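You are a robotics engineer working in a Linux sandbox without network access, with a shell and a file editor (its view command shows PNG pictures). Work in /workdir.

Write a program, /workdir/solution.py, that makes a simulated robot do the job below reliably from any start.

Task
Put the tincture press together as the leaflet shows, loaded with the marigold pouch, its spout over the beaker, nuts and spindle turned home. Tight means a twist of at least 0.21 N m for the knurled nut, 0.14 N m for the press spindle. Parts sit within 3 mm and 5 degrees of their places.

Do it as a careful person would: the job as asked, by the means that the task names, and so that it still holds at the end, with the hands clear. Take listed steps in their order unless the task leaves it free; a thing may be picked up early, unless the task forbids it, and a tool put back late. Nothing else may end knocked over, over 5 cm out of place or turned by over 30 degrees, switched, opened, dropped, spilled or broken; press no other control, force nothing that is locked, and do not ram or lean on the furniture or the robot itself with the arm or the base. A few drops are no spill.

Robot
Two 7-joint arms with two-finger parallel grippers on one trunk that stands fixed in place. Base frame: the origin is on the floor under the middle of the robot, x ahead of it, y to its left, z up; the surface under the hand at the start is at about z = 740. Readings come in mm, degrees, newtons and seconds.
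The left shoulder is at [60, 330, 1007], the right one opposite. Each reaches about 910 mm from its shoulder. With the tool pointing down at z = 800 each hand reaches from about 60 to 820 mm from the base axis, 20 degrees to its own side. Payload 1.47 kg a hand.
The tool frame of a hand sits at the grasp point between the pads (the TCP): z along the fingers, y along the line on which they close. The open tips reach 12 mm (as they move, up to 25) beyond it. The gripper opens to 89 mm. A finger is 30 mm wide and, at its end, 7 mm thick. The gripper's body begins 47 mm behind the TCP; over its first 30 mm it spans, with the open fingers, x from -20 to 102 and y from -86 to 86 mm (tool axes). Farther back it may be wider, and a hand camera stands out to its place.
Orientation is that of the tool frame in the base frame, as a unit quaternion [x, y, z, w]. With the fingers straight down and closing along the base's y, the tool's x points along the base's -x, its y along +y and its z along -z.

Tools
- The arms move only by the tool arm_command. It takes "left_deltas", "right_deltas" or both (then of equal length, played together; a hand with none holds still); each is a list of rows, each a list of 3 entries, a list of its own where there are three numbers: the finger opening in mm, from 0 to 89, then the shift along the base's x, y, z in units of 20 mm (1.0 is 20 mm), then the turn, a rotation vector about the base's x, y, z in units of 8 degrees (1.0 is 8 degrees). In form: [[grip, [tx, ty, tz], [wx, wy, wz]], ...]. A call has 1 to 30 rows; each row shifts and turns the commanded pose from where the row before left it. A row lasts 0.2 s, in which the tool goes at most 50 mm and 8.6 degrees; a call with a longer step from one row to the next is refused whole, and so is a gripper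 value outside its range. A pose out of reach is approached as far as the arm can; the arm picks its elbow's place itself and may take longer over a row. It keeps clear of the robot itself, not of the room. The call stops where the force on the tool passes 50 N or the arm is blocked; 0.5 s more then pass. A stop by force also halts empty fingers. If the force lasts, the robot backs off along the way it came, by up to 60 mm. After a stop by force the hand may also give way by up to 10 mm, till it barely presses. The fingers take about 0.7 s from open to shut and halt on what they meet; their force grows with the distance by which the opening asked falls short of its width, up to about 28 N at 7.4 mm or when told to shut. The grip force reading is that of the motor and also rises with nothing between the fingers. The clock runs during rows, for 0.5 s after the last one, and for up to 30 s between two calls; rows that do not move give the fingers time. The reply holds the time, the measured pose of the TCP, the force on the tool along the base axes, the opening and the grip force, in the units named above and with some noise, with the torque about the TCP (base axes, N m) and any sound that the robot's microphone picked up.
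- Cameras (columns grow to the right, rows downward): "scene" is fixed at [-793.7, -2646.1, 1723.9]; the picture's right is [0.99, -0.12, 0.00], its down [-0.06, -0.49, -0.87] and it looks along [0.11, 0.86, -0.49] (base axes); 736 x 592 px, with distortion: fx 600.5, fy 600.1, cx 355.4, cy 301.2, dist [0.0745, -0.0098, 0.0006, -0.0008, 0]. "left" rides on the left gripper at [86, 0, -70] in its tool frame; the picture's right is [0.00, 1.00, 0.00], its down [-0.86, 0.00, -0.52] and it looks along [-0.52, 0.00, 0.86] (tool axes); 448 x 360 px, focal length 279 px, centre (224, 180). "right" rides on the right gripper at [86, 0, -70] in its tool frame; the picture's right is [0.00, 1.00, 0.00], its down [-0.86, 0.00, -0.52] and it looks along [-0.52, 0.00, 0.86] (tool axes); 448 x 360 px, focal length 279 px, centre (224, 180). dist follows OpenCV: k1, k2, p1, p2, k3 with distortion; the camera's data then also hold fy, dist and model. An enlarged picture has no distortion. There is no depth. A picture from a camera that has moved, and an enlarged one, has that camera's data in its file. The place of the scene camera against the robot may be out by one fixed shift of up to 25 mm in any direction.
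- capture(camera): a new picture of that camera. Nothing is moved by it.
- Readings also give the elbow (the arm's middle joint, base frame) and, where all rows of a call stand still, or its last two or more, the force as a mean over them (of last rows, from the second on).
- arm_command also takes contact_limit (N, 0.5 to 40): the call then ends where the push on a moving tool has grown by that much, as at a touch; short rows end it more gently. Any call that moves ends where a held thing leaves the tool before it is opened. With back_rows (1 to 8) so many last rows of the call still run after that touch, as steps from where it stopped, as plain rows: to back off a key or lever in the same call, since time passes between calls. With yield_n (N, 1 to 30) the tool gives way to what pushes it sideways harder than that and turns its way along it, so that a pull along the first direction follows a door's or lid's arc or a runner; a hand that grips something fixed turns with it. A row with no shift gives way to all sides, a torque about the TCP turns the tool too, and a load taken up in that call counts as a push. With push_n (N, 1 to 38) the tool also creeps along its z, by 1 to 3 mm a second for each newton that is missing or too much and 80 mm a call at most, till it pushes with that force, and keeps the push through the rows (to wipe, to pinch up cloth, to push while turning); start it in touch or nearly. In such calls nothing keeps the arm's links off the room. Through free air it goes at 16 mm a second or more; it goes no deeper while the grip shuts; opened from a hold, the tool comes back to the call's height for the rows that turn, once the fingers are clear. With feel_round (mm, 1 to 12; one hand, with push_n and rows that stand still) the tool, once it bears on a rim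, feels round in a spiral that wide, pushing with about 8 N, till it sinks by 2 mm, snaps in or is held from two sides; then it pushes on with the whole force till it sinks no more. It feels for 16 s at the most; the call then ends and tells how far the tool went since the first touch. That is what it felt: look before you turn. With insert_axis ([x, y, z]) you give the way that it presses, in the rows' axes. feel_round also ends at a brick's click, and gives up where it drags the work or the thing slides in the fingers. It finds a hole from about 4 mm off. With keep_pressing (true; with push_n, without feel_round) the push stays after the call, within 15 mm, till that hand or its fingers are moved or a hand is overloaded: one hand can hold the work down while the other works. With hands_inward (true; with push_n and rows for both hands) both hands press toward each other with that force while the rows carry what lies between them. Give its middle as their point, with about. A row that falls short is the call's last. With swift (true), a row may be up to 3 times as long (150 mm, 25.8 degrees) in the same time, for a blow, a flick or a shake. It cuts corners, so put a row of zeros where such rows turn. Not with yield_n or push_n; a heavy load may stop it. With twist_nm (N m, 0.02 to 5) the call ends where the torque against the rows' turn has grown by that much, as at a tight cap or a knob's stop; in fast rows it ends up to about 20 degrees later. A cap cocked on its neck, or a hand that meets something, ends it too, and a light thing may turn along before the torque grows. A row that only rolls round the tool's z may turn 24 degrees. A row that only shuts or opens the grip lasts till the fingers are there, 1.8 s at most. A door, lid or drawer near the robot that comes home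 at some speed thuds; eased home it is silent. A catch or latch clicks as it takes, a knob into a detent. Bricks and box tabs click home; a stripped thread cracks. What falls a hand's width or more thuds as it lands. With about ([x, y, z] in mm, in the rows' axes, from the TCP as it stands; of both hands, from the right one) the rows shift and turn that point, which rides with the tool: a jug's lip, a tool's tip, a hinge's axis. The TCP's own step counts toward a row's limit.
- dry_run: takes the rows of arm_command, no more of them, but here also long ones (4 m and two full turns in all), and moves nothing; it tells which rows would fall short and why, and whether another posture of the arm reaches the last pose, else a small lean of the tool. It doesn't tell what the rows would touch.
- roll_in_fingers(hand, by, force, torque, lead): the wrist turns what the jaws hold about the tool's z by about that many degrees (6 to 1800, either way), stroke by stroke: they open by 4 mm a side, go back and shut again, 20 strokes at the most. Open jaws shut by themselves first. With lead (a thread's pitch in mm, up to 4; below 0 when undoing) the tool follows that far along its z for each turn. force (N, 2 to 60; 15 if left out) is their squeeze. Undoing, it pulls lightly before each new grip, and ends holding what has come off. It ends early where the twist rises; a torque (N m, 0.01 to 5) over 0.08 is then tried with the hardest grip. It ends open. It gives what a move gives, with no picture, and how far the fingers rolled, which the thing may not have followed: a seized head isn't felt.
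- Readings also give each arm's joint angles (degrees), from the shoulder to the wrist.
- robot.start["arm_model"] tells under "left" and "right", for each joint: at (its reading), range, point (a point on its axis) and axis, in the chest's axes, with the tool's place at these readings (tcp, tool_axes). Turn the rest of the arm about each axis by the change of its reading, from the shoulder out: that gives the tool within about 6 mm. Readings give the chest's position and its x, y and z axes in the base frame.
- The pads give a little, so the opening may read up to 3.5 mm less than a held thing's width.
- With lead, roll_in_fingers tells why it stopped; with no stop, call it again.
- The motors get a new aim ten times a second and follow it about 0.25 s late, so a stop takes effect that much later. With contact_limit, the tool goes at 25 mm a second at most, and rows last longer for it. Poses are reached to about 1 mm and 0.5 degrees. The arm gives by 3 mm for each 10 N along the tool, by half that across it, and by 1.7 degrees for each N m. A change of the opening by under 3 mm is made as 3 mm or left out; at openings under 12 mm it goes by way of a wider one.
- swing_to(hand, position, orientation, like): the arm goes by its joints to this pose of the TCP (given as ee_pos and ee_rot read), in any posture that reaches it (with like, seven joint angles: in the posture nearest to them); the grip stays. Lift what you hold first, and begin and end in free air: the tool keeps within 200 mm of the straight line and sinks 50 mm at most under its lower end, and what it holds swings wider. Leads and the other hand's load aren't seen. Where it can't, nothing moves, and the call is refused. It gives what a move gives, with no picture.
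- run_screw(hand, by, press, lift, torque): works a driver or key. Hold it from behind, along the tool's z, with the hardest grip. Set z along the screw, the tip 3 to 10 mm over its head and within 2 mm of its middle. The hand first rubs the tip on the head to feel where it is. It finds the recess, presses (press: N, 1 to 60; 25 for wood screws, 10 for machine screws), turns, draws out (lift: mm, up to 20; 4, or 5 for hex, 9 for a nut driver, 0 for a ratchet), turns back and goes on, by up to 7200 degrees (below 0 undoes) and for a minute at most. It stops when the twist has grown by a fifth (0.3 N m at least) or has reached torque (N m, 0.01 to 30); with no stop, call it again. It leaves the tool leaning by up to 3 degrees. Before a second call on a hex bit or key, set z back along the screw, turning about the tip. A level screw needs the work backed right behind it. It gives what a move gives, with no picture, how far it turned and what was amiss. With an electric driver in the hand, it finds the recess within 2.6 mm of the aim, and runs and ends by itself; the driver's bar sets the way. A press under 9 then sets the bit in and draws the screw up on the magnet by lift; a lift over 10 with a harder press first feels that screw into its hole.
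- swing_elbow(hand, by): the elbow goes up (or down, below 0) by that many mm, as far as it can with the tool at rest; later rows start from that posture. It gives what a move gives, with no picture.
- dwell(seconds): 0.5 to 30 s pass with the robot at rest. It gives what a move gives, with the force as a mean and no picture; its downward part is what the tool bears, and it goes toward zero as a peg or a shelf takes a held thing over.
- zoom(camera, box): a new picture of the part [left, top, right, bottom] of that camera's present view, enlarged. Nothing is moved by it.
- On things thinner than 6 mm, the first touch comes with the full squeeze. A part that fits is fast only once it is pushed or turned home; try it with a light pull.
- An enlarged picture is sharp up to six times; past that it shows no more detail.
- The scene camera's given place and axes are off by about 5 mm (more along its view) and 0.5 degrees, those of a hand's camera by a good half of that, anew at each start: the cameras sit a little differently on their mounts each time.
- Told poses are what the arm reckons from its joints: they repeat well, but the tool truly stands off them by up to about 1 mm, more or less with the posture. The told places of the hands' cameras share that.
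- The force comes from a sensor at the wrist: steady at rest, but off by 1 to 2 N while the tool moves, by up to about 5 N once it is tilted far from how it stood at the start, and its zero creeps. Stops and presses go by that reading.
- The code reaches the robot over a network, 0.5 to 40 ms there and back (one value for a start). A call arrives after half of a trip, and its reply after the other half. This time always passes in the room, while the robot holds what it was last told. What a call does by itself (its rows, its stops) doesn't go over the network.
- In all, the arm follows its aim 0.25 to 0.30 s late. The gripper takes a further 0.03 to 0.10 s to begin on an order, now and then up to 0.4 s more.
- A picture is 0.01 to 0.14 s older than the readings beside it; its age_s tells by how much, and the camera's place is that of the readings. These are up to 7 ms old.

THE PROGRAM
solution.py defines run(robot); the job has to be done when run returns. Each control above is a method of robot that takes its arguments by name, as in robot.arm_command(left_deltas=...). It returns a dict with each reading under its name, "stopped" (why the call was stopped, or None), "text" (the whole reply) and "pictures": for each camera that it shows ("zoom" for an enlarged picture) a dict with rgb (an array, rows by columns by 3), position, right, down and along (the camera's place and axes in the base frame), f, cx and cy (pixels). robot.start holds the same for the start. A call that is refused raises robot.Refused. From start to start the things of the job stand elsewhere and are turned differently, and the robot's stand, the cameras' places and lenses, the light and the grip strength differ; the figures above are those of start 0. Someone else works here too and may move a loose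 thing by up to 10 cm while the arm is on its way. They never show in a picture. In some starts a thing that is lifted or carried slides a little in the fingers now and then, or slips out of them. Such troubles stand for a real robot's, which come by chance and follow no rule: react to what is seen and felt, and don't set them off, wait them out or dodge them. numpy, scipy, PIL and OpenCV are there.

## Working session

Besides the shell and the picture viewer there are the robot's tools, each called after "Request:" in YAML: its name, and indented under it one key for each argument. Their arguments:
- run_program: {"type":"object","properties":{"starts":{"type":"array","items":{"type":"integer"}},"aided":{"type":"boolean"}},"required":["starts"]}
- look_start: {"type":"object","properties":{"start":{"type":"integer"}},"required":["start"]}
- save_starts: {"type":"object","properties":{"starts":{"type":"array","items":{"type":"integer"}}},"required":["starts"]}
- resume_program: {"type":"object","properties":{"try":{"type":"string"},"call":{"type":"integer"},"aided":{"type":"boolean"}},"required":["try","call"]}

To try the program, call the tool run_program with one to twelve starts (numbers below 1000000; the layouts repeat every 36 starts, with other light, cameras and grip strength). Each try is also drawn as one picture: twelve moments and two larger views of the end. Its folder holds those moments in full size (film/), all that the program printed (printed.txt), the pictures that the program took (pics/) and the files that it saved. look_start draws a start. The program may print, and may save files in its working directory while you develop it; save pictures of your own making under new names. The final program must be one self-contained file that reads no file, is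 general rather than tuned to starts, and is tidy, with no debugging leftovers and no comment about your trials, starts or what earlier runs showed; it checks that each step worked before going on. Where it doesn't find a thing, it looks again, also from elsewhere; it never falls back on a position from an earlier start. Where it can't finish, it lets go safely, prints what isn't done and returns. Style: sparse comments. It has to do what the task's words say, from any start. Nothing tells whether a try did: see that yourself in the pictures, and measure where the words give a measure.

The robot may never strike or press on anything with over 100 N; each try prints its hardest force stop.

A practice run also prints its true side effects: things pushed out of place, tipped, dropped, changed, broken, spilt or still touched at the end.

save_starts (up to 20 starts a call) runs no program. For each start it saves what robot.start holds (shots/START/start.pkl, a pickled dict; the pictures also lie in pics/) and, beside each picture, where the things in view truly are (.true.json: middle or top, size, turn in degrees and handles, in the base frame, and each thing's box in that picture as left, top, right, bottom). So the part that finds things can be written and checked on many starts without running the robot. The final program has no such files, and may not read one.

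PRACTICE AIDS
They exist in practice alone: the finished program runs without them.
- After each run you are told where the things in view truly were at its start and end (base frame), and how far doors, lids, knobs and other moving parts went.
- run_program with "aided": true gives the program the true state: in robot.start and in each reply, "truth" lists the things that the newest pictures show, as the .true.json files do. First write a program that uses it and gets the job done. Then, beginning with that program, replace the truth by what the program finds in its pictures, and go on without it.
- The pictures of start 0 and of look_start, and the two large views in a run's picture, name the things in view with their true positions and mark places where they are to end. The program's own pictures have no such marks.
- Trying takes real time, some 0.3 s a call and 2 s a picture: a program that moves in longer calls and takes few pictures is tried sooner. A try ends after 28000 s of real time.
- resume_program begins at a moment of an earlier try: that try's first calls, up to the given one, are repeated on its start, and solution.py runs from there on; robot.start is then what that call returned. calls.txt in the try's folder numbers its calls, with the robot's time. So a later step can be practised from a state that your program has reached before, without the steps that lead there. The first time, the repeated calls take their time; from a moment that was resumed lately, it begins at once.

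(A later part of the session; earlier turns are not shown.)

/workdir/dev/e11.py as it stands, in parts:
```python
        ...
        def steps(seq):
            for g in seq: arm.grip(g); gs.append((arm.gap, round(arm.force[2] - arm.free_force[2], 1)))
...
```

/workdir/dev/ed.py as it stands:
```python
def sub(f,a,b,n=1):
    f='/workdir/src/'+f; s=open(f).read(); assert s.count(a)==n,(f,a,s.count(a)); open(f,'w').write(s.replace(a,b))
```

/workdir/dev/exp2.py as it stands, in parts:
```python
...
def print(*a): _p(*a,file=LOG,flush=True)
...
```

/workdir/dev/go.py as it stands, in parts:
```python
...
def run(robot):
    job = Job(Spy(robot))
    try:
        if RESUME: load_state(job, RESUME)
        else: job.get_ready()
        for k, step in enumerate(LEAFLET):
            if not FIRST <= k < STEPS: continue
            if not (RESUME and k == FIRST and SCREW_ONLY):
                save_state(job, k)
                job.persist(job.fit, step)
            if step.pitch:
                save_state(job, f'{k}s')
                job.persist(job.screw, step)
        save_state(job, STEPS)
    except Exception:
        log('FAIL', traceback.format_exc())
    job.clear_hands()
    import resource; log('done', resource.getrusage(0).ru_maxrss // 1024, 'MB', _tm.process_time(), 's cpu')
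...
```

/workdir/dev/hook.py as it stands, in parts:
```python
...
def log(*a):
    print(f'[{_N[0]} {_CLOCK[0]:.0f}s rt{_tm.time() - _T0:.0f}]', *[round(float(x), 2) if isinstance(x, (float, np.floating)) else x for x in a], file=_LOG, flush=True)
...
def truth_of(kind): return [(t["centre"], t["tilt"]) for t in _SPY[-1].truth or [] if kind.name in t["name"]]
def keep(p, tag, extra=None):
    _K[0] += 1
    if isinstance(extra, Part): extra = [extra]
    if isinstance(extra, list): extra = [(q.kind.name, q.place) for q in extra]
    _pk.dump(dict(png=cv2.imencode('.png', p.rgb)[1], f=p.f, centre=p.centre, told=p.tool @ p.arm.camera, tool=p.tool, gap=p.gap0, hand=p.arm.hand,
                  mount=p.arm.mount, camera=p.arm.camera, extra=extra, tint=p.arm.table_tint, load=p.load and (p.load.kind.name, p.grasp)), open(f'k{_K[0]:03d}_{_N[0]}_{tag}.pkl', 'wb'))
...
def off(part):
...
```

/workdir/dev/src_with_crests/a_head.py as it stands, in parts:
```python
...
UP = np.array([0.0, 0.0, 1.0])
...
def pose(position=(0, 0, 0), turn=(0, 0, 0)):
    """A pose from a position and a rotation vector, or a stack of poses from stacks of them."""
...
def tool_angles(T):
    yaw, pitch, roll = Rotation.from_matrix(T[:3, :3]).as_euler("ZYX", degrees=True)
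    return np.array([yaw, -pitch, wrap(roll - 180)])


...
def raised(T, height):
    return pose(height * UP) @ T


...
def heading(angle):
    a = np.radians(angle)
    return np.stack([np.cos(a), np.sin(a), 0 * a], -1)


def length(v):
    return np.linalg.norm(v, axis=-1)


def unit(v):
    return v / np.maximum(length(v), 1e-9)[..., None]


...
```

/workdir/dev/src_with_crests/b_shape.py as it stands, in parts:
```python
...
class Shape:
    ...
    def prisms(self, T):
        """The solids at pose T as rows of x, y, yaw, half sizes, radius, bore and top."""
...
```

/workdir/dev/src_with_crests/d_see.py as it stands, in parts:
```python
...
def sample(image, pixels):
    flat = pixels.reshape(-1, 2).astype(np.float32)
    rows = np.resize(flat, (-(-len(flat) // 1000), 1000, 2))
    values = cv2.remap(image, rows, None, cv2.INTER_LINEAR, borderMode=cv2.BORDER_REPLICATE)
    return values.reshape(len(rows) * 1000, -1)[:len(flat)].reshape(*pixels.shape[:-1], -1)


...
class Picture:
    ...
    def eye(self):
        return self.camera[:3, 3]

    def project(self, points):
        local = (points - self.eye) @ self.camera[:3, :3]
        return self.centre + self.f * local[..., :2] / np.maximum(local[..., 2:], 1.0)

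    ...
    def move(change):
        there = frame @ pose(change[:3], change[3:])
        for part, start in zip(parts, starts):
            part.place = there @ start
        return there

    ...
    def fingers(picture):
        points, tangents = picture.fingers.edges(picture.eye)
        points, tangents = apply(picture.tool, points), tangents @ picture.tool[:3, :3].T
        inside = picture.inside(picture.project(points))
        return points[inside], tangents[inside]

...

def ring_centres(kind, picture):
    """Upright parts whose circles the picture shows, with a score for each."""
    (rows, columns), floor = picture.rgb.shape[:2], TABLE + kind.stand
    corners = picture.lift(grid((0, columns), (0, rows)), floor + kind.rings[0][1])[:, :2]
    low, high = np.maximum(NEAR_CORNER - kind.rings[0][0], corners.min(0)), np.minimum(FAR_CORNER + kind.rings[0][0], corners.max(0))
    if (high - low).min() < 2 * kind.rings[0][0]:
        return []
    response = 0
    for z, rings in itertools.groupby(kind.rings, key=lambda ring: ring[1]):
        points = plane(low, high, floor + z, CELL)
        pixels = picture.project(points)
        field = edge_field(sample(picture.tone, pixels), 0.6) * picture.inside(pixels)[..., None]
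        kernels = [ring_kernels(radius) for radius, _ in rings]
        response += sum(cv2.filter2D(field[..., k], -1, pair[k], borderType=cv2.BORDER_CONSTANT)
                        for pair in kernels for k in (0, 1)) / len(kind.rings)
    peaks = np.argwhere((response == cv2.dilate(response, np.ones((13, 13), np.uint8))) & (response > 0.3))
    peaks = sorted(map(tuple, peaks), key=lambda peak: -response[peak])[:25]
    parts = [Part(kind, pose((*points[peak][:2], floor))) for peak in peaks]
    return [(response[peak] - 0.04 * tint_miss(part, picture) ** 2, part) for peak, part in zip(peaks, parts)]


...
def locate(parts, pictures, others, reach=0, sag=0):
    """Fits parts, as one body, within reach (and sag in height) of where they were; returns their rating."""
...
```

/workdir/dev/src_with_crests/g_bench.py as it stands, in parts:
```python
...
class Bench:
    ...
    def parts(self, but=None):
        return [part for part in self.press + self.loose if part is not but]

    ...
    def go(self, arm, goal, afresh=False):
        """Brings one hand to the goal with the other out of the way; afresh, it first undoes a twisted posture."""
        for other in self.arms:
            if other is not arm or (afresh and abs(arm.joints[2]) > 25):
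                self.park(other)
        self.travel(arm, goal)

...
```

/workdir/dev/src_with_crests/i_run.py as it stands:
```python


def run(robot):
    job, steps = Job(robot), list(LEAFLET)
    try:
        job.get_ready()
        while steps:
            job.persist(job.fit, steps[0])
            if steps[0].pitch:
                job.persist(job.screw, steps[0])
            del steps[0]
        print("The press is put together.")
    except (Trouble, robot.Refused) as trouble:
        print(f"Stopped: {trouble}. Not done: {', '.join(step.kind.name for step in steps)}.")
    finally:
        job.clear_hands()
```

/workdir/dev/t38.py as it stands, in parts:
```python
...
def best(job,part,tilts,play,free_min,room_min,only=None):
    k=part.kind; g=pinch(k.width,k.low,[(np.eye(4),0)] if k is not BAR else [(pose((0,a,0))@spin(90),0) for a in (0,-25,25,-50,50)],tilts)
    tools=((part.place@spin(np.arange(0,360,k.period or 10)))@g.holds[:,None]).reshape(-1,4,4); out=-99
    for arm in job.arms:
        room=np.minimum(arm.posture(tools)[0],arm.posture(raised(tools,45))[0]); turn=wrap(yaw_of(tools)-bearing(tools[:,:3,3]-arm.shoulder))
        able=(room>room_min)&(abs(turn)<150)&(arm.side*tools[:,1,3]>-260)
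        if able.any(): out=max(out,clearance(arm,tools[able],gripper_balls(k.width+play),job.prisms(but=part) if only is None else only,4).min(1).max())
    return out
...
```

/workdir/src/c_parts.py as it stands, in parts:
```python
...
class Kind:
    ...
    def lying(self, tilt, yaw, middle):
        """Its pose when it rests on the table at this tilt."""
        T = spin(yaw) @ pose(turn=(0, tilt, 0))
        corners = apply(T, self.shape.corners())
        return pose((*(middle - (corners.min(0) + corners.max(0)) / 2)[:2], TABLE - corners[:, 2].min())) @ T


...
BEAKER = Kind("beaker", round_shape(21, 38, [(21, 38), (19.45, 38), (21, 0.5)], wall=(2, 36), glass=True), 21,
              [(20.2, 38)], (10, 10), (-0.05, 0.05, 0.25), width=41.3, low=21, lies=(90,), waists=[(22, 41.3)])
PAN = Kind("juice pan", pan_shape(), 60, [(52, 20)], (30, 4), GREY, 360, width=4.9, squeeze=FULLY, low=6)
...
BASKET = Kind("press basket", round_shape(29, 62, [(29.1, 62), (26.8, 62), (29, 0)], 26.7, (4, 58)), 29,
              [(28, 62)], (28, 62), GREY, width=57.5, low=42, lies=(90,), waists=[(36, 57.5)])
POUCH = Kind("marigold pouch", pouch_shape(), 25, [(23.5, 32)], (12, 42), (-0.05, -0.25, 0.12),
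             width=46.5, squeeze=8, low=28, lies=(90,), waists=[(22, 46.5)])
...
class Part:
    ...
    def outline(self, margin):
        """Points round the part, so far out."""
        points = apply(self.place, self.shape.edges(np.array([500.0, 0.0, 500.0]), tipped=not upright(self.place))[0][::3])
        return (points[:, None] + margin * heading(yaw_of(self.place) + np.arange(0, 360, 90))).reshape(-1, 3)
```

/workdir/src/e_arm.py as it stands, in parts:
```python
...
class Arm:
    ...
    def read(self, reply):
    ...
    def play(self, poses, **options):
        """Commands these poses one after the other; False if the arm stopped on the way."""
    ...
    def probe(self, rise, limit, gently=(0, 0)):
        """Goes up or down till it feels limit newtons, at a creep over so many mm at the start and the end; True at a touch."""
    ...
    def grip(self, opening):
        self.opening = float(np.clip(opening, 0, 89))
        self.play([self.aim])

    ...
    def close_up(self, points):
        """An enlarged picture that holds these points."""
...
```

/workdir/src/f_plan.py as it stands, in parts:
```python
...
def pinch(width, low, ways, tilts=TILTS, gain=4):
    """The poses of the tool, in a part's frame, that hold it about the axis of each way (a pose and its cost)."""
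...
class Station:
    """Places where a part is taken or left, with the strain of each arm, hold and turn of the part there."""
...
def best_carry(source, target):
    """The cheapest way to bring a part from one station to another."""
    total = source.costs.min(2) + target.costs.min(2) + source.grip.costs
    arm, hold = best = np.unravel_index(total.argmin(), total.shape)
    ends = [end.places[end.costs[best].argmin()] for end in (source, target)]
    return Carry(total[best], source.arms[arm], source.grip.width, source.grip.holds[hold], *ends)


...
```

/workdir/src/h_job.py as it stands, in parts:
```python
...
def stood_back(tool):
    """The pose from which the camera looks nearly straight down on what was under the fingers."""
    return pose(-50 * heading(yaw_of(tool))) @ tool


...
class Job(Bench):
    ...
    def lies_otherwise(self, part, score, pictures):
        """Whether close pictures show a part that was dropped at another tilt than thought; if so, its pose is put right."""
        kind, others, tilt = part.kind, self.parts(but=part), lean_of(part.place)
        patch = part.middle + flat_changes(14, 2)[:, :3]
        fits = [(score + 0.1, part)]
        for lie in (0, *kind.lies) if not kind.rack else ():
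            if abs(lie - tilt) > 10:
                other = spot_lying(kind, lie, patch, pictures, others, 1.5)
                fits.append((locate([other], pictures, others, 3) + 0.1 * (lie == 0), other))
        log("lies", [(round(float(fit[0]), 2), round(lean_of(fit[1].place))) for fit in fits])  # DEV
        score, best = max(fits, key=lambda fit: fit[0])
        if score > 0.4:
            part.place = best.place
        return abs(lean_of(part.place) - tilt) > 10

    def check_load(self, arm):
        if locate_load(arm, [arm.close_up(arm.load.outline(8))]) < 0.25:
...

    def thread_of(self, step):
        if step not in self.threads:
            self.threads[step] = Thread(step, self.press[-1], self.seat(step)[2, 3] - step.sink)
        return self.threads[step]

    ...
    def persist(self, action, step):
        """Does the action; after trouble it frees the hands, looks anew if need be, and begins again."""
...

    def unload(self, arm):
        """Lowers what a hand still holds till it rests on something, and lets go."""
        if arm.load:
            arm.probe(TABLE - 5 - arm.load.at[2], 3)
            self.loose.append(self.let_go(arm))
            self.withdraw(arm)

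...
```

```bash
cd /workdir && cat src/e_arm.py src/f_plan.py
```

```text
# ---------------------------------------------------------------- the arms

REACH = 644  # from the shoulder to the wrist


class Arm:
    def __init__(self, robot, hand):
        self.robot, self.hand = robot, hand
        self.side = 1 if hand == "left" else -1
        self.shoulder = np.add(robot.start["chest position"], robot.start["arm_model"][hand]["point"][1])
        self.mount, self.table_tint = np.eye(4), np.zeros(2)
        self.opening, self.load, self.width, self.grasp, self.source = 89.0, None, None, None, None
        self.rest = tool_pose((340, 410 * self.side, 1130), 0, 20)
        self.read(robot.start)
        self.aim, self.free_force, self.free_torque = self.tool, self.force, self.torque
        first = robot.start["pictures"][hand]
        axes = Rotation.from_matrix(np.stack([first[axis] for axis in ("right", "down", "along")], 1))
        self.camera = inverse(self.tool) @ pose(first["position"], axes.as_rotvec(degrees=True))
        self.focal, self.frame = first["f"], np.array(first["rgb"].shape[1::-1])

    def read(self, reply):
        self.tool = pose(reply[self.hand + "_ee_pos"], Rotation.from_quat(reply[self.hand + "_ee_rot"]).as_rotvec(degrees=True))
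        self.force = np.array(reply.get(self.hand + "_mean force", reply[self.hand + "_contact_force"]))
        self.torque = np.array(reply[self.hand + "_wrist_torque"])
        self.gap, self.effort = reply[self.hand + "_finger_gap"], reply[self.hand + "_grasp_force"]
        self.joints, self.stopped = reply[self.hand + "_joint angles"], reply["stopped"]
        if self.load:
            self.load.place = self.tool @ self.grasp

    def rows(self, poses):
        """The rows that lead through the poses, in the tenths of a mm that the arm counts in."""
        shifts = np.diff(np.round([T[:3, 3] for T in poses], 1), axis=0) / 20
        return [[self.opening, shift.tolist(), (turn_between(*pair) / 8).tolist()]
                for shift, pair in zip(shifts, itertools.pairwise(poses))]

    def play(self, poses, **options):
        """Commands these poses one after the other; False if the arm stopped on the way."""
        aims = [self.aim]
        for T in poses:
            last = aims[-1]
            shift, turn = (T - last)[:3, 3], turn_between(last, T)
            count = int(max(length(shift) / 48, length(turn) / 8.4)) + 1
            aims += [pose(k / count * shift) @ turned(last, k / count * turn, last[:3, 3]) for k in range(1, count + 1)]
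        rows = self.rows(aims)
        for first in range(0, len(rows), 30):
            self.read(self.robot.arm_command(**{self.hand + "_deltas": rows[first:first + 30]}, **options))
            if self.stopped:
                self.aim = self.tool
                if "row's line" in self.stopped:
                    way = unit((aims[-1] - aims[0])[:3, 3])
                    self.aim = pose(way * (way @ (self.tool - aims[0])[:3, 3])) @ aims[0]
                break
        else:
            self.aim = aims[-1]
        if self.load and not self.holds(self.width):
            part, self.load = self.load, None
            raise Lost(f"the {part.kind.name} slipped from the fingers")
        return not self.stopped

    def can_follow(self, poses):
        rows = self.rows([self.aim, *poses[::-1][::1 + len(poses) // 30][::-1]])
        reply = self.robot.dry_run(**{self.hand + "_deltas": rows})
        log("DRY", reply["text"]) if "fall short" in reply["text"] else None  # DEV
        return "fall short" not in reply["text"]

    def move(self, poses):
        """Goes through poses that should be free, and comes to rest."""
        arrived = self.play(poses + poses[-1:] * 3)
        if arrived and length((self.tool - self.aim)[:3, 3]) > 1.6:
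            log("LATE", (self.tool - self.aim)[:3, 3], self.joints, self.robot.last["text"])  # DEV
            arrived = self.play([self.aim] * 6)
        miss, twist = (self.tool - self.aim)[:3, 3], turn_between(self.aim, self.tool)
        log("MISS", miss, twist) if length(miss) > 1.6 or length(twist) > 0.9 else None  # DEV
        # The tool moves in steps of 1 mm and 0.6 degrees; a miss of more than half a step means that the aim is off.
        self.aim = pose(miss - np.clip(miss, -0.6, 0.6)) @ turned(self.aim, twist - np.clip(twist, -0.35, 0.35), self.aim[:3, 3])
        if not arrived or length(miss) > 5:
            raise Trouble(f"the {self.hand} arm was stopped on its way")

    def settle(self, T, point):
        """Goes to T, and then by whole steps till this point of the tool frame is as near its place as it can be."""
        self.move([T])
        for _ in range(3):
            miss = apply(T, point) - apply(self.tool, point)
            self.move([pose(np.round(miss)) @ self.tool])
            if np.abs(apply(T, point) - apply(self.tool, point))[:2].max() < 0.65:
                return

    def probe(self, rise, limit, gently=(0, 0)):
        """Goes up or down till it feels limit newtons, at a creep over so many mm at the start and the end; True at a touch."""
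        steps, distance = [0.0], abs(rise)
        while steps[-1] < distance:
            creep = steps[-1] < gently[0] or steps[-1] >= distance - gently[1]
            steps.append(min(steps[-1] + 1, distance) if creep else min(steps[-1] + 4.5, distance - gently[1]))
        if distance < 0.5 or self.play([raised(self.aim, np.sign(rise) * step) for step in steps[1:]], contact_limit=limit):
            return False
        if "as much as was asked" not in self.stopped:
            raise Trouble(f"the {self.hand} arm was stopped on its way")
        return True

    def grip(self, opening):
        self.opening = float(np.clip(opening, 0, 89))
        self.play([self.aim])

    def tare(self):
        self.free_force, self.free_torque = self.force, self.torque

    def holds(self, width):
        return abs(self.gap - width) < 2.6 and "left the tool" not in (self.stopped or "")

    def swing(self, T):
        """Goes to T by the joints, into the plain elbow-up posture."""
        like = [-20, -50, 8, 140, 10, 60, -10]
        orientation = Rotation.from_matrix(T[:3, :3]).as_quat().tolist()
        self.read(self.robot.swing_to(hand=self.hand, position=T[:3, 3].tolist(), orientation=orientation, like=like))
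        self.aim = self.tool

    def coordinates(self, T):
        """Position, yaw, tilt and roll, with the yaw counted on from the arm's own bearing as the wrist does."""
        (yaw, tilt, roll), out = tool_angles(T), bearing(T[:3, 3] - self.shoulder)
        return np.array([*T[:3, 3], out + wrap(yaw - out), tilt, roll])

    def posture(self, tools):
        """For each pose the room left to the joints' limits (about in mm, below 0 out of reach), the wrist and the elbow."""
        tcp, z = tools[:, :3, 3], tools[:, :3, 2]
        out = unit((tcp - 247 * z - self.shoulder) * (1, 1, 0))
        forearm = out
        for _ in range(4):
            bend = unit(forearm - z * (forearm * z).sum(1)[:, None])
            bend *= np.sign((bend * np.cross(np.cross(out, UP), z)).sum(1))[:, None]
            wrist = tcp - 247 * z - 76 * bend
            far = length(wrist - self.shoulder)
            line = (wrist - self.shoulder) / far[:, None]
            under = unit(line * line[:, 2:] - UP)
            corner = np.arccos(np.clip((far ** 2 + 351.2 ** 2 - 297.7 ** 2) / (2 * 351.2 * far), -1, 1))[:, None]
            forearm = np.cos(corner + 0.222) * line + np.sin(corner + 0.222) * under
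        elbow = wrist - 351.2 * (np.cos(corner) * line + np.sin(corner) * under)
        pitch = np.degrees(np.arctan2((forearm * bend).sum(1), (forearm * z).sum(1)))
        roll = np.degrees(np.arccos(np.clip((bend * tools[:, :3, 0]).sum(1), -1, 1)))
        room = np.min([REACH - far, far - 205, 3 * (pitch - 16), 3 * (160 - roll)], 0)
        return room, wrist, elbow

    def within_reach(self, tools):
        """The poses, drawn in toward the shoulder where they are too far out."""
        for _ in range(4):
            out = self.posture(tools)[1] - self.shoulder
            tools = pose(-unit(out * (1, 1, 0)) * np.maximum(length(out) - REACH + 5, 0)[:, None]) @ tools
        return tools

    def capture(self):
        return Picture(self.robot.capture(camera=self.hand)["pictures"][self.hand], self)

    def zoom(self, box):
        return Picture(self.robot.zoom(camera=self.hand, box=[float(v) for v in box])["pictures"]["zoom"], self)

    def close_up(self, points):
        """An enlarged picture that holds these points."""
        local = apply(inverse(self.tool @ self.camera @ self.mount), points)
        pixels = self.frame / 2 + self.focal * local[:, :2] / np.maximum(local[:, 2:], 20)
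        low, high = np.clip([pixels.min(0), pixels.max(0)], 0, self.frame)
        size = self.frame * np.clip(((high - low + 10) / self.frame).max(), 1 / 6, 1)
        corner = np.clip((low + high - size) / 2, 0, self.frame - size)
        return self.zoom([*corner, *(corner + size)]) if size[0] < self.frame[0] else self.capture()

    def overview(self):
        """The whole view at twice the size, pieced together from four enlarged quarters brought to one exposure."""
        whole = self.capture()
        width, height = self.frame // 2
        corners = [(u, v) for v in (0, height) for u in (0, width)]
        quarters = [self.zoom([u, v, u + width, v + height]).rgb for u, v in corners]
        gains = [whole.rgb[v:v + height, u:u + width].mean() / rgb.mean() for (u, v), rgb in zip(corners, quarters)]
        quarters = [(rgb * gain / max(gains)).astype(np.uint8) for rgb, gain in zip(quarters, gains)]
        whole.rgb = np.vstack([np.hstack(quarters[:2]), np.hstack(quarters[2:])])
        whole.f, whole.centre = 2 * whole.f, 2 * whole.centre + 0.5
        return whole


# ---------------------------------------------------------------- room to move

def gaps(balls, prisms, give=0.0):
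    """The distance from each ball (x, y, z, radius) to each upright prism, whose top is taken lower by give."""
    x, y, yaw, half_x, half_y, radius, bore, top = prisms.T.astype(np.float32)
    balls = balls.astype(np.float32)[..., None]
    dx, dy = balls[..., 0, :] - x, balls[..., 1, :] - y
    cos, sin = np.cos(np.radians(yaw)), np.sin(np.radians(yaw))
    across = np.hypot(np.maximum(abs(dx * cos + dy * sin) - half_x, 0), np.maximum(abs(dy * cos - dx * sin) - half_y, 0))
    across = np.maximum(np.maximum(across - radius, bore - across), 0)
    return np.hypot(across, np.maximum(balls[..., 2, :] - top + give, 0)) - balls[..., 3, :]


def as_balls(points):
    return np.column_stack([points, np.zeros(len(points))])


def block(x0, x1, y0, y1, top):
    return [(x0 + x1) / 2, (y0 + y1) / 2, 0, abs(x1 - x0) / 2, abs(y1 - y0) / 2, 0, 0, top]


def clearance(arm, tools, balls, prisms, give=0.0):
    """For each pose and each prism near by, the least distance from the balls that the tool carries and from the forearm."""
    _, wrist, elbow = arm.posture(tools)
    links = wrist[:, None] + np.array([0, 0.25, 0.5])[:, None] * (elbow - wrist)[:, None]
    centres = np.concatenate([apply(tools, balls[:, :3]), links], 1)
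    radii = np.broadcast_to(np.append(balls[:, 3], [60, 55, 55])[:, None], (*centres.shape[:2], 1))
    balls = np.concatenate([centres, radii], -1)
    near = gaps(balls[:, ::5].reshape(-1, 4), prisms).min(0) < 120
    near[0] = True
    return np.vstack([gaps(batch, prisms[near], give).min(1) for batch in np.array_split(balls, 1 + len(tools) // 40)])


def route(arm, goal, prisms):
    """Poses that lead up, across and down to the goal, as low as the prisms allow, and less tilted aloft if need be."""
    balls = gripper_balls(max(arm.gap, arm.opening))
    if arm.load:
        balls = np.vstack([balls, as_balls(apply(arm.grasp, arm.load.shape.corners()))])
    start, end = arm.coordinates(arm.aim), arm.coordinates(goal)
    for most, height in grid((90, 30), np.arange(min(start[2], end[2]), 1220, 20)):
        corners = np.array([start, start, end, end])
        corners[1:3, 2] = np.maximum(corners[1:3, 2], height)
        corners[1:3, 4] = np.clip(corners[1:3, 4], -most, most)
        legs = [np.linspace(a, b, 1 + int(np.ceil(max(length((b - a)[:3]) / 44, length((b - a)[3:]) / 7.8))))
                for a, b in itertools.pairwise(corners)]
        path, across = np.vstack(legs), np.repeat([False, True, False], [len(leg) for leg in legs])
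        tools = arm.within_reach(tool_pose(path[:, :3], *path[:, 3:].T))
        crooked = (length(tools[:, :3, 3] - path[:, :3]) > 3) | (most < 90)
        free = clearance(arm, tools, balls, prisms).min(1)
        aloft = apply(tools[across], balls[:, :3])[..., 2].min() > TABLE + (80 if arm.load else 135)
        if aloft and free[across].min() > 18 and (free[crooked] > 8).all() and arm.posture(tools)[0].min() > -3:
            return list(tools[np.append(length(np.diff(path, axis=0)) > 0.01, True)])
    raise Trouble(f"the {arm.hand} arm has no free way")


# ---------------------------------------------------------------- choosing a hold

Grip = collections.namedtuple("Grip", "width holds costs")
PLAY = 16  # by which the fingers are wider than a part when they come down round it
TILTS = (-20, -10, 0, 5, 10, 15, 20, 25, 30, 36, 42)


def pinch(width, low, ways, tilts=TILTS, gain=4):
    """The poses of the tool, in a part's frame, that hold it about the axis of each way (a pose and its cost)."""
    holds, costs = [], []
    for tilt in tilts:
        # The pads' lower corner stays at the height low, and the axis crosses their end up to gain higher.
        inset = np.clip(gain / np.tan(np.radians(max(abs(tilt), 1))), gain + 1, 15) * (1 if tilt >= 0 else -1)
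        hold = tool_pose((-inset, 0, low), 0, tilt) @ pose((15 * np.sign(inset), 0, -finger_reach(width)))
        holds += [way @ hold for way, _ in ways]
        costs += [cost + (tilt / 10) ** 2 * (2 if tilt < 0 else 1) for _, cost in ways]
    return Grip(width, np.array(holds), np.array(costs))


@functools.cache
def grips_of(kind):
    """The ways to grip a kind; only the first is sure enough to mount it."""
    if kind is PAN:
        ways = [(spin(angle) @ pose((48.6, 0, 0)) @ spin(turn), 0) for angle in (0, 25, 50, 130, 150, -150, -130, -50, -25) for turn in (90, -90)]
        grip = pinch(kind.width, kind.low, ways, (-10, -5, 0, 5, 10, 15))
        return [grip._replace(costs=grip.costs + [abs(tool_angles(hold)[1]) for hold in grip.holds])]
    if kind is BAR:
        sides = [(pose((0, along, 0)) @ spin(90), abs(along) / 3) for along in (0, -25, 25)]
        return [pinch(kind.width, kind.low, sides), pinch(23.7, 17.3, [(spin(angle), 20) for angle in range(0, 180, 20)], gain=1.5)]
    return [pinch(kind.width, kind.low, [(np.eye(4), 0)])]


def waist_grip(part, height, width):
    """The ways to grip a part that has tipped over, at this height of its own, with the pads' lower corner."""
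    waist, holds, costs = apply(part.place, height * UP), [], []
    inset = np.clip((waist[2] - TABLE - 2) / 1.42, 2.5, 12)
    for side, tilt in grid((-90, 90), np.arange(-30, 61, 10)):
        tool = tool_pose(waist, bearing(part.place[:3, 1]) + side, tilt)
        holds.append(inverse(part.place) @ tool @ pose((np.sign(tilt) * (15 - inset), 0, inset - finger_reach(width))))
        costs.append((tilt / 20) ** 2)
    return Grip(width, np.array(holds), np.array(costs))


def release(part, hold):
    """The cost of letting go a tipped part that is held so, and its pose then: as upright and as low as the hand allows."""
    kind, balls, options = part.kind, gripper_balls(part.kind.waists[0][1]), []
    for tilt in [0] + [tilt for tilt in (30, 60, 75) if tilt < lean_of(part.place) - 55 and not kind.rack]:
        T = pose(turn=(0, tilt, 0))
        foot = apply(T, kind.shape.corners())[:, 2].min()
        hand = (apply(T @ hold, balls[:, :3])[:, 2] - balls[:, 3]).min() - 8
        drop = 0 if kind.rack else max(foot - hand, 0)
        options.append((drop + tilt / 2, raised(T, drop - foot)))
    return min(options, key=lambda option: option[0])


def strain(arm, tools, gap, prisms, rise):
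    """What each of these poses costs for being near things or near the end of the reach, also when raised by rise."""
    flat = tools.reshape(-1, 4, 4)
    room = np.minimum(arm.posture(flat)[0], arm.posture(raised(flat, rise))[0])
    turn = wrap(yaw_of(flat) - bearing(flat[:, :3, 3] - arm.shoulder))
    able = (room > 6) & (np.abs(turn) < 150) & (arm.side * flat[:, 1, 3] > -260) & (flat[:, 2, 2] < -0.15)
    cost = np.full(len(flat), np.inf)
    if able.any():
        free = np.maximum(clearance(arm, flat[able], gripper_balls(gap), prisms, 4), 0.1)
        cramped = np.where(free.min(1) > 3.5, (300 / free ** 2).sum(1), np.inf)
        cost[able] = cramped + 150 / (room[able] + 5) + (turn[able] / 80) ** 2
    return cost.reshape(tools.shape[:-2])


class Station:
    """Places where a part is taken or left, with the strain of each arm, hold and turn of the part there."""

    def __init__(self, arms, kind, grip, places, prisms, play=PLAY, rise=None):
        turns = spin(np.arange(0, 360 if abs(places[0][2, 2]) > 0.9 else 1, kind.period or 10))
        self.arms, self.grip, self.places = arms, grip, np.vstack([place @ turns for place in places])
        tools = self.places @ grip.holds[:, None]
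        self.costs = np.array([strain(arm, tools, grip.width + play, prisms, rise or kind.lift) for arm in arms])


Carry = collections.namedtuple("Carry", "cost arm width hold source target")


def best_carry(source, target):
    """The cheapest way to bring a part from one station to another."""
    total = source.costs.min(2) + target.costs.min(2) + source.grip.costs
    arm, hold = best = np.unravel_index(total.argmin(), total.shape)
    ends = [end.places[end.costs[best].argmin()] for end in (source, target)]
    return Carry(total[best], source.arms[arm], source.grip.width, source.grip.holds[hold], *ends)


def best_stroke(arms, part, prisms):
    """The arm, the starting pose and the clockwise sweep with which a threaded part is turned best."""
    _, holds, costs = grips_of(part.kind)[0]
    tools = pose(part.at) @ spin(np.arange(360, 0, -10)) @ holds[:, None]
    first = worst = np.array([strain(arm, tools, part.kind.width + 10, prisms, 35) for arm in arms]) + costs[:, None]
    totals = []
    for steps in range(1, 22):
        worst = np.maximum(worst, np.roll(first, -steps, 2))
        totals.append(worst + 400 / steps)
    steps, arm, *start = np.unravel_index(np.argmin(totals), np.shape(totals))
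    if np.isinf(np.min(totals)):
        raise Trouble(f"no arm can turn the {part.kind.name}")
    return arms[arm], tools[tuple(start)], 10 * (steps + 1)
```

```bash
cd /workdir && cat src/g_bench.py; cat dev/t39.py; cat dev/view.py
```

```text
# ---------------------------------------------------------------- the bench

CELLS = plane(NEAR_CORNER, FAR_CORNER, TABLE, 5)


class Bench:
    """What is known of the things on the table, and how the arms get about among them."""

    def __init__(self, robot):
        self.robot = robot
        self.arms = [Arm(robot, hand) for hand in ("left", "right")]
        self.press, self.loose = [], []
        self.fixtures = np.array([block(-100, 110, -280, 280, 1080)])
        self.free_table, self.racks = np.zeros((0, 4)), []
        self.surveys = 0

    def parts(self, but=None):
        return [part for part in self.press + self.loose if part is not but]

    def prisms(self, but=None):
        return np.vstack([self.fixtures, *(part.shape.prisms(part.place) for part in self.parts(but))])

    def missing(self):
        wanted = collections.Counter(step.kind for step in LEAFLET)
        wanted.subtract(part.kind for part in self.parts() + [arm.load for arm in self.arms if arm.load])
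        return list(wanted.elements())

    def travel(self, arm, goal):
        path = route(arm, goal, self.prisms())
        if not arm.can_follow(path):
            arm.move(route(arm, tool_pose((*arm.aim[:2, 3], 1130), *tool_angles(arm.aim)), self.prisms()))
            arm.swing(arm.rest)
            path = route(arm, goal, self.prisms())
            if not arm.can_follow(path):
                raise Trouble(f"the {arm.hand} arm can't get there")
        arm.move(path)

    def park(self, arm):
        if length((arm.aim - arm.rest)[:3, 3]) > 5:
            self.travel(arm, arm.rest)
        if abs(arm.joints[2]) > 25:
            arm.swing(arm.rest)

    def go(self, arm, goal, afresh=False):
        """Brings one hand to the goal with the other out of the way; afresh, it first undoes a twisted posture."""
        for other in self.arms:
            if other is not arm or (afresh and abs(arm.joints[2]) > 25):
                self.park(other)
        self.travel(arm, goal)

    def overviews(self):
        """Pictures of the whole table, from somewhat different places each time."""
        shift = [(0, 0, 0), (-20, 45, 0), (-20, -45, 0), (-50, 0, 0)][self.surveys % 4]
        self.surveys += 1
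        pictures = []
        for arm in self.arms:
            for x, y in ((410, 130), (690, 130), (690, 390), (410, 390)):
                self.go(arm, tool_pose(np.add(shift, (x, y * arm.side, 1130)), 0, 31))
                pictures.append(arm.overview())
            arm.table_tint = table_tint(pictures[-4:])
        return pictures

    def finger_views(self, arm):
        views = []
        for gap, boxes in ((15, [(114, 183, 334, 360)]), (45, [(114, 183, 334, 360)]), (89, [(0, 206, 192, 360), (256, 206, 448, 360)])):
            arm.grip(gap)
            views += [arm.zoom(box) for box in boxes]
        return views

    def press_views(self, arm):
        """Close pictures of the base and its rods from above, with the hand turned two ways."""
        base, views = self.press[0], []
        out = bearing(base.at - arm.shoulder)
        for yaw in (out - 60, out + 60):
            self.go(arm, tool_pose(base.at + 380 * UP - 38 * heading(yaw) - 20 * heading(out), yaw, 31))
            views.append(arm.close_up(apply(base.place, grid((-120, 56), (-104, 104), [14]))))
            views += [arm.close_up(apply(rod.place, grid((-12, 12), (-12, 12), (170, 212)))) for rod in self.press[1:]]
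        return views

    def get_ready(self):
        """Calibrates the hand cameras, finds the press and its parts, and maps what else is in the way."""
        fingers = {}
        for arm in self.arms:
            arm.move([raised(arm.aim, max(0, 1100 - arm.aim[2, 3]))])
            arm.swing(arm.rest)
        for arm in self.arms:
            arm.move([tool_pose((410, 390 * arm.side, 1130), 0, 31)])
            fingers[arm] = self.finger_views(arm)
            calibrate(arm, fingers[arm])
        while not self.press:
            if self.surveys == 3:
                raise Trouble("the press base was not found")
            pictures = self.overviews()
            self.press = take_stock([BASE], spot_standing(BASE, pictures, []), pictures, [])
        self.press += [Part(ROD, self.press[0].place @ pose((*at, 0))) for at in RODS]
        for arm in self.arms[::-1]:
            views = self.press_views(arm)
            search(self.press, views, [], flat_changes(6, 1, span(3, 1)), 1.0)
            agree = calibrate(arm, fingers[arm], self.press, views)
            log("calibrated", arm.hand, agree, vec(arm.mount), self.press[0].at, yaw_of(self.press[0].place))  # DEV
        self.survey(pictures)
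        self.map_room(pictures)

    def survey(self, pictures):
        """Checks the loose parts and finds the missing ones; for those that these pictures don't show, it looks from elsewhere."""
        self.loose = [part for part in self.loose if not views_of(part, pictures, self.parts(but=part))
                      or verify(part, pictures, self.parts(but=part)) > 0.5]
        for again in range(3):
            if self.missing():
                pictures = self.overviews() if again else pictures
                likely = [part for kind in dict.fromkeys(self.missing()) for spot in (spot_standing, self.spot_tipped)
                          for part in spot(kind, pictures, self.parts())]
                self.loose += take_stock(self.missing(), likely, pictures, self.parts())
                log("SURVEY missing", [kind.name for kind in self.missing()], "odd", odd_things()); [keep(p, "survey", self.parts()) for p in pictures]  # DEV

    def spot_tipped(self, kind, pictures, others):
        """Likely parts of this kind that have tipped over, on patches of the table that nothing known explains."""
        if not self.racks:
            return []
        bare = bare_table(CELLS, pictures)
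        strange = ndimage.binary_closing(bare, iterations=12) & ~bare
        strange[strange] = gaps(as_balls(CELLS[strange]), self.prisms()).min(1) > 5
        labels, count = ndimage.label(ndimage.binary_opening(strange, np.ones((3, 3))))
        found = []
        for patch in sorted((CELLS[ndimage.binary_dilation(labels == k + 1, iterations=3)] for k in range(count)), key=len)[-10:]:
            views = sorted(pictures, key=lambda view: -view.shows(patch, others).mean() * view.scale(patch[0]))[:2]
            found += [spot_lying(kind, tilt, patch, views, others, 2.5) for tilt in kind.lies]
        return found

    def map_room(self, pictures):
        """Adds the rack, the things behind the press and the side walls to the fixtures, and notes where the table is."""
        self.racks = [Part(part.kind, pose(part.at)) for part in self.loose if part.kind.rack]
        self.fixtures = np.vstack([self.fixtures, *(part.kind.rack.prisms(part.place) for part in self.racks)])
        bare = bare_table(CELLS, pictures)
        room = 5 * ndimage.distance_transform_edt(ndimage.binary_fill_holes(bare))
        self.free_table = np.dstack([CELLS, room])[::8, ::8].reshape(-1, 4)
        strange = ~bare & (CELLS[..., 0] > self.press[0].at[0] + 60)
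        strange[strange] = gaps(as_balls(CELLS[strange]), self.prisms()).min(1) > 15
        strange = ndimage.binary_opening(strange, np.ones((5, 5)))
        fronts = ndimage.grey_opening(np.where(strange, CELLS[..., 0], FAR_CORNER[0]).min(0), 11)
        # A long straight front is the leaflet's, which leans back; anything else may rise sheer.
        runs = np.cumsum(np.abs(np.diff(fronts, prepend=0)) > 12)
        leans, blocks = np.bincount(runs)[runs] > 50, []
        for (_, leaning), columns in itertools.groupby(range(len(fronts)), lambda k: (fronts[k] // 15, leans[k])):
            columns = list(columns)
            front, ys = fronts[columns].min(), CELLS[0, columns, 1]
            steps = ((0, 50), (25, 120), (60, 200), (100, 290)) if leaning else ((0, 150), (60, 290))
            blocks += [block(front + back, front + 300, ys[0] - 5, ys[-1] + 5, TABLE + height) for back, height in steps]
        for side in (1, -1):
            y = side * max(540, *(side * part.at[1] + 160 for part in self.parts()))
            blocks.append(block(300, 1200, y, y + side * 100, 1000))
        self.fixtures = np.vstack([self.fixtures, blocks])


from view import *
out=[]
for f in sorted(glob.glob('/workdir/runs/0[34]*/log.txt')):
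    for l in open(f):
        if 'hover beaker' in l:
            n=l[1:].split()[0]; g=glob.glob(f'{f[:-8]}/k*_{n}_hover.pkl')
            if not g: continue
            try: p=getk(g[0])
            except Exception as e: continue
            part=p.parts[0]
            v=[np.median(sample(p.rgb,p.project(apply(part.place,38*UP+r*heading(np.arange(0,360,15)))))) for r in (17,20.2,23.5)]
            out.append((round(v[1]/max(v[2],v[0]),2),f.split('/')[3],v,'LYING' in l, l.split()[5]))
out.sort(); print(len(out),[o[0] for o in out]); [print(o) for o in out[-6:]]
from lib import *
KINDS = {k.name: k for k in (BASE, ROD, HEAD, *(s.kind for s in LEAFLET))}
def getk(f,arm=None):
    p=kept(f,arm); d=pickle.load(open(f,'rb'))
    p.parts=[Part(KINDS[n],T) for n,T in (p.extra or [])]
    if d.get('load'):
        n,g=d['load']; same=[q for q in p.parts if q.kind.name==n and length(q.at-(p.tool@g)[:3,3])<15]
        p.load,p.grasp=(same[0] if same else Part(KINDS[n],p.tool@g)),g
    return p
if __name__=='__main__':
    ims=[]
    for k in sys.argv[3:]:
        for f in sorted(glob.glob(f'/workdir/runs/{sys.argv[1]}/k{k}*.pkl')):
            p=getk(f); up=float(sys.argv[2])
            im=overlay(p,p.edges_of(p.parts)[0],up=up) if p.parts else p.rgb.copy()
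            cv2.putText(im,f.split('/')[-1][:-4],(4,14),0,.5,(255,255,0),1); ims.append(im)
    tile(ims,'/tmp/a.png')
```

```bash
cd /workdir/dev && cp -r ../src src_before_centring && cat > /tmp/ed1.py <<'EOF'
from ed import sub
sub('h_job.py', '''        if score > 0.4:
            part.place = best.place
        return abs''', '''        if score > 0.4:
            part.place = best.place
            if kind is BEAKER and not part.on_side:
                part.place = kind.lying(0 if mouth_up(part, pictures[0]) else 180, 0, part.middle)
        return abs''')
sub('d_see.py', '''def ring_centres(kind, picture):''', '''def mouth_up(beaker, picture):
    """Whether the beaker's top is its rim, which looks much darker than what lies beside it."""
    circles = [beaker.middle + 19 * UP + radius * heading(np.arange(0, 360, 15)) for radius in (20.2, 17, 23.5)]
    rim, *beside = (np.median(sample(picture.rgb, picture.project(circle))) for circle in circles)
    log("rim", rim / max(beside))  # DEV
    return rim < 0.65 * max(beside)


def ring_centres(kind, picture):''')
sub('h_job.py', '''    def thread_of(self, step):''', '''    def centre(self, step):
        """Nudges the pouch, which lies loosely in the basket, to the middle with the tips of the shut fingers."""
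        pouch, pan = self.press[-1], next(part for part in self.press if part.kind is PAN)
        station = Station(self.arms, POUCH, pinch(0, 42.3, [(np.eye(4), 0)]), [pouch.place], self.prisms(but=pouch), 0, 105)
        carry = best_carry(station, station)
        arm, touch = carry.arm, pose(-pouch.at) @ carry.source @ carry.hold
        for look in range(6 * np.isfinite(carry.cost)):
            self.go(arm, stood_back(pose(pouch.at + (105 + 2 * look) * UP) @ touch))
            arm.grip(0)
            pictures = [arm.close_up(np.vstack([pan.outline(3), pouch.outline(3)]))]
            score = min(locate([part], pictures, self.parts(), 3) for part in (pan, pouch))
            miss = (pan.at - pouch.at) * (1, 1, 0)
            log("CENTRE", arm.hand, carry.cost, tool_angles(touch), score, miss[:2], off(pouch), off(pan), truth_of(BASKET)); keep(pictures[0], "centre", [pan, pouch])  # DEV
            if score > 0.3 and length(miss) < 1.3:
                return
            if score > 0.3 and look < 5:
                self.go(arm, pose(pouch.at + 20 * UP) @ touch)
                if arm.probe(-24, 2, (0, 8)):
                    arm.play([raised(arm.aim, -1)] * 3)
                    arm.play([pose(share * (miss + 0.7 * unit(miss))) @ arm.aim for share in (0.33, 0.67, 1, 1, 1, 1)])
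                arm.move([raised(arm.aim, 20)])
        print(f"The {step.kind.name} may lie a little off the middle of the basket.")

    def thread_of(self, step):''')
sub('h_job.py', '''    def unload(self, arm):''', '''    def carry_out(self, step):
        self.persist(self.fit, step)
        if step.kind is POUCH:
            self.persist(self.centre, step)
        if step.pitch:
            self.persist(self.screw, step)

    def unload(self, arm):''')
sub('i_run.py', '''            job.persist(job.fit, steps[0])
            if steps[0].pitch:
                job.persist(job.screw, steps[0])
''', '''            job.carry_out(steps[0])
''')
sub('i_run.py', '''    except (Trouble, robot.Refused) as trouble:''', '''    except Exception as trouble:''')
EOF
PYTHONPATH=. python /tmp/ed1.py && python - <<'EOF'
s=open('/workdir/dev/go.py').read()
s=s.replace("""                job.persist(job.fit, step)
""","""                job.persist(job.fit, step)
                if step.kind is POUCH: job.persist(job.centre, step)
""")
open('/workdir/dev/go.py','w').write(s)
EOF
cat go.py; python t39.py 2>&1 | tail -8
```

```text
import traceback
def run(robot):
    job = Job(Spy(robot))
    try:
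        if RESUME: load_state(job, RESUME)
        else: job.get_ready()
        for k, step in enumerate(LEAFLET):
            if not FIRST <= k < STEPS: continue
            if not (RESUME and k == FIRST and SCREW_ONLY):
                save_state(job, k)
                job.persist(job.fit, step)
                if step.kind is POUCH: job.persist(job.centre, step)
            if step.pitch:
                save_state(job, f'{k}s')
                job.persist(job.screw, step)
        save_state(job, STEPS)
    except Exception:
        log('FAIL', traceback.format_exc())
    job.clear_hands()
    import resource; log('done', resource.getrusage(0).ru_maxrss // 1024, 'MB', _tm.process_time(), 's cpu')
STEPS = 13; FIRST = 0; RESUME = None; SCREW_ONLY = False
70 [np.float64(0.32), np.float64(0.33), np.float64(0.33), np.float64(0.33), np.float64(0.33), np.float64(0.33), np.float64(0.34), np.float64(0.34), np.float64(0.34), np.float64(0.35), np.float64(0.36), np.float64(0.36), np.float64(0.36), np.float64(0.36), np.float64(0.36), np.float64(0.37), np.float64(0.37), np.float64(0.38), np.float64(0.38), np.float64(0.38), np.float64(0.39), np.float64(0.39), np.float64(0.39), np.float64(0.4), np.float64(0.4), np.float64(0.4), np.float64(0.4), np.float64(0.4), np.float64(0.4), np.float64(0.4), np.float64(0.41), np.float64(0.41), np.float64(0.41), np.float64(0.41), np.float64(0.41), np.float64(0.41), np.float64(0.41), np.float64(0.41), np.float64(0.41), np.float64(0.42), np.float64(0.42), np.float64(0.42), np.float64(0.42), np.float64(0.42), np.float64(0.42), np.float64(0.42), np.float64(0.42), np.float64(0.43), np.float64(0.43), np.float64(0.44), np.float64(0.44), np.float64(0.44), np.float64(0.44), np.float64(0.44), np.float64(0.44), np.float64(0.45), np.float64(0.45), np.float64(0.45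), np.float64(0.45), np.float64(0.45), np.float64(0.46), np.float64(0.46), np.float64(0.46), np.float64(0.46), np.float64(0.46), np.float64(0.46), np.float64(0.47), np.float64(0.47), np.float64(0.48), np.float64(0.87)]
(np.float64(0.46), '046_start43', [np.float64(157.0), np.float64(73.0), np.float64(159.5)], False, '0.75')
(np.float64(0.46), '047_start43', [np.float64(156.0), np.float64(73.5), np.float64(158.5)], False, '0.75')
(np.float64(0.47), '037_start115', [np.float64(162.0), np.float64(75.5), np.float64(162.0)], False, '0.72')
(np.float64(0.47), '043_start27', [np.float64(107.5), np.float64(50.0), np.float64(104.0)], False, '0.66')
(np.float64(0.48), '037_start76', [np.float64(114.0), np.float64(58.0), np.float64(121.0)], False, '0.76')
(np.float64(0.87), '045_start38', [np.float64(120.0), np.float64(125.0), np.float64(143.5)], True, '0.65')
```

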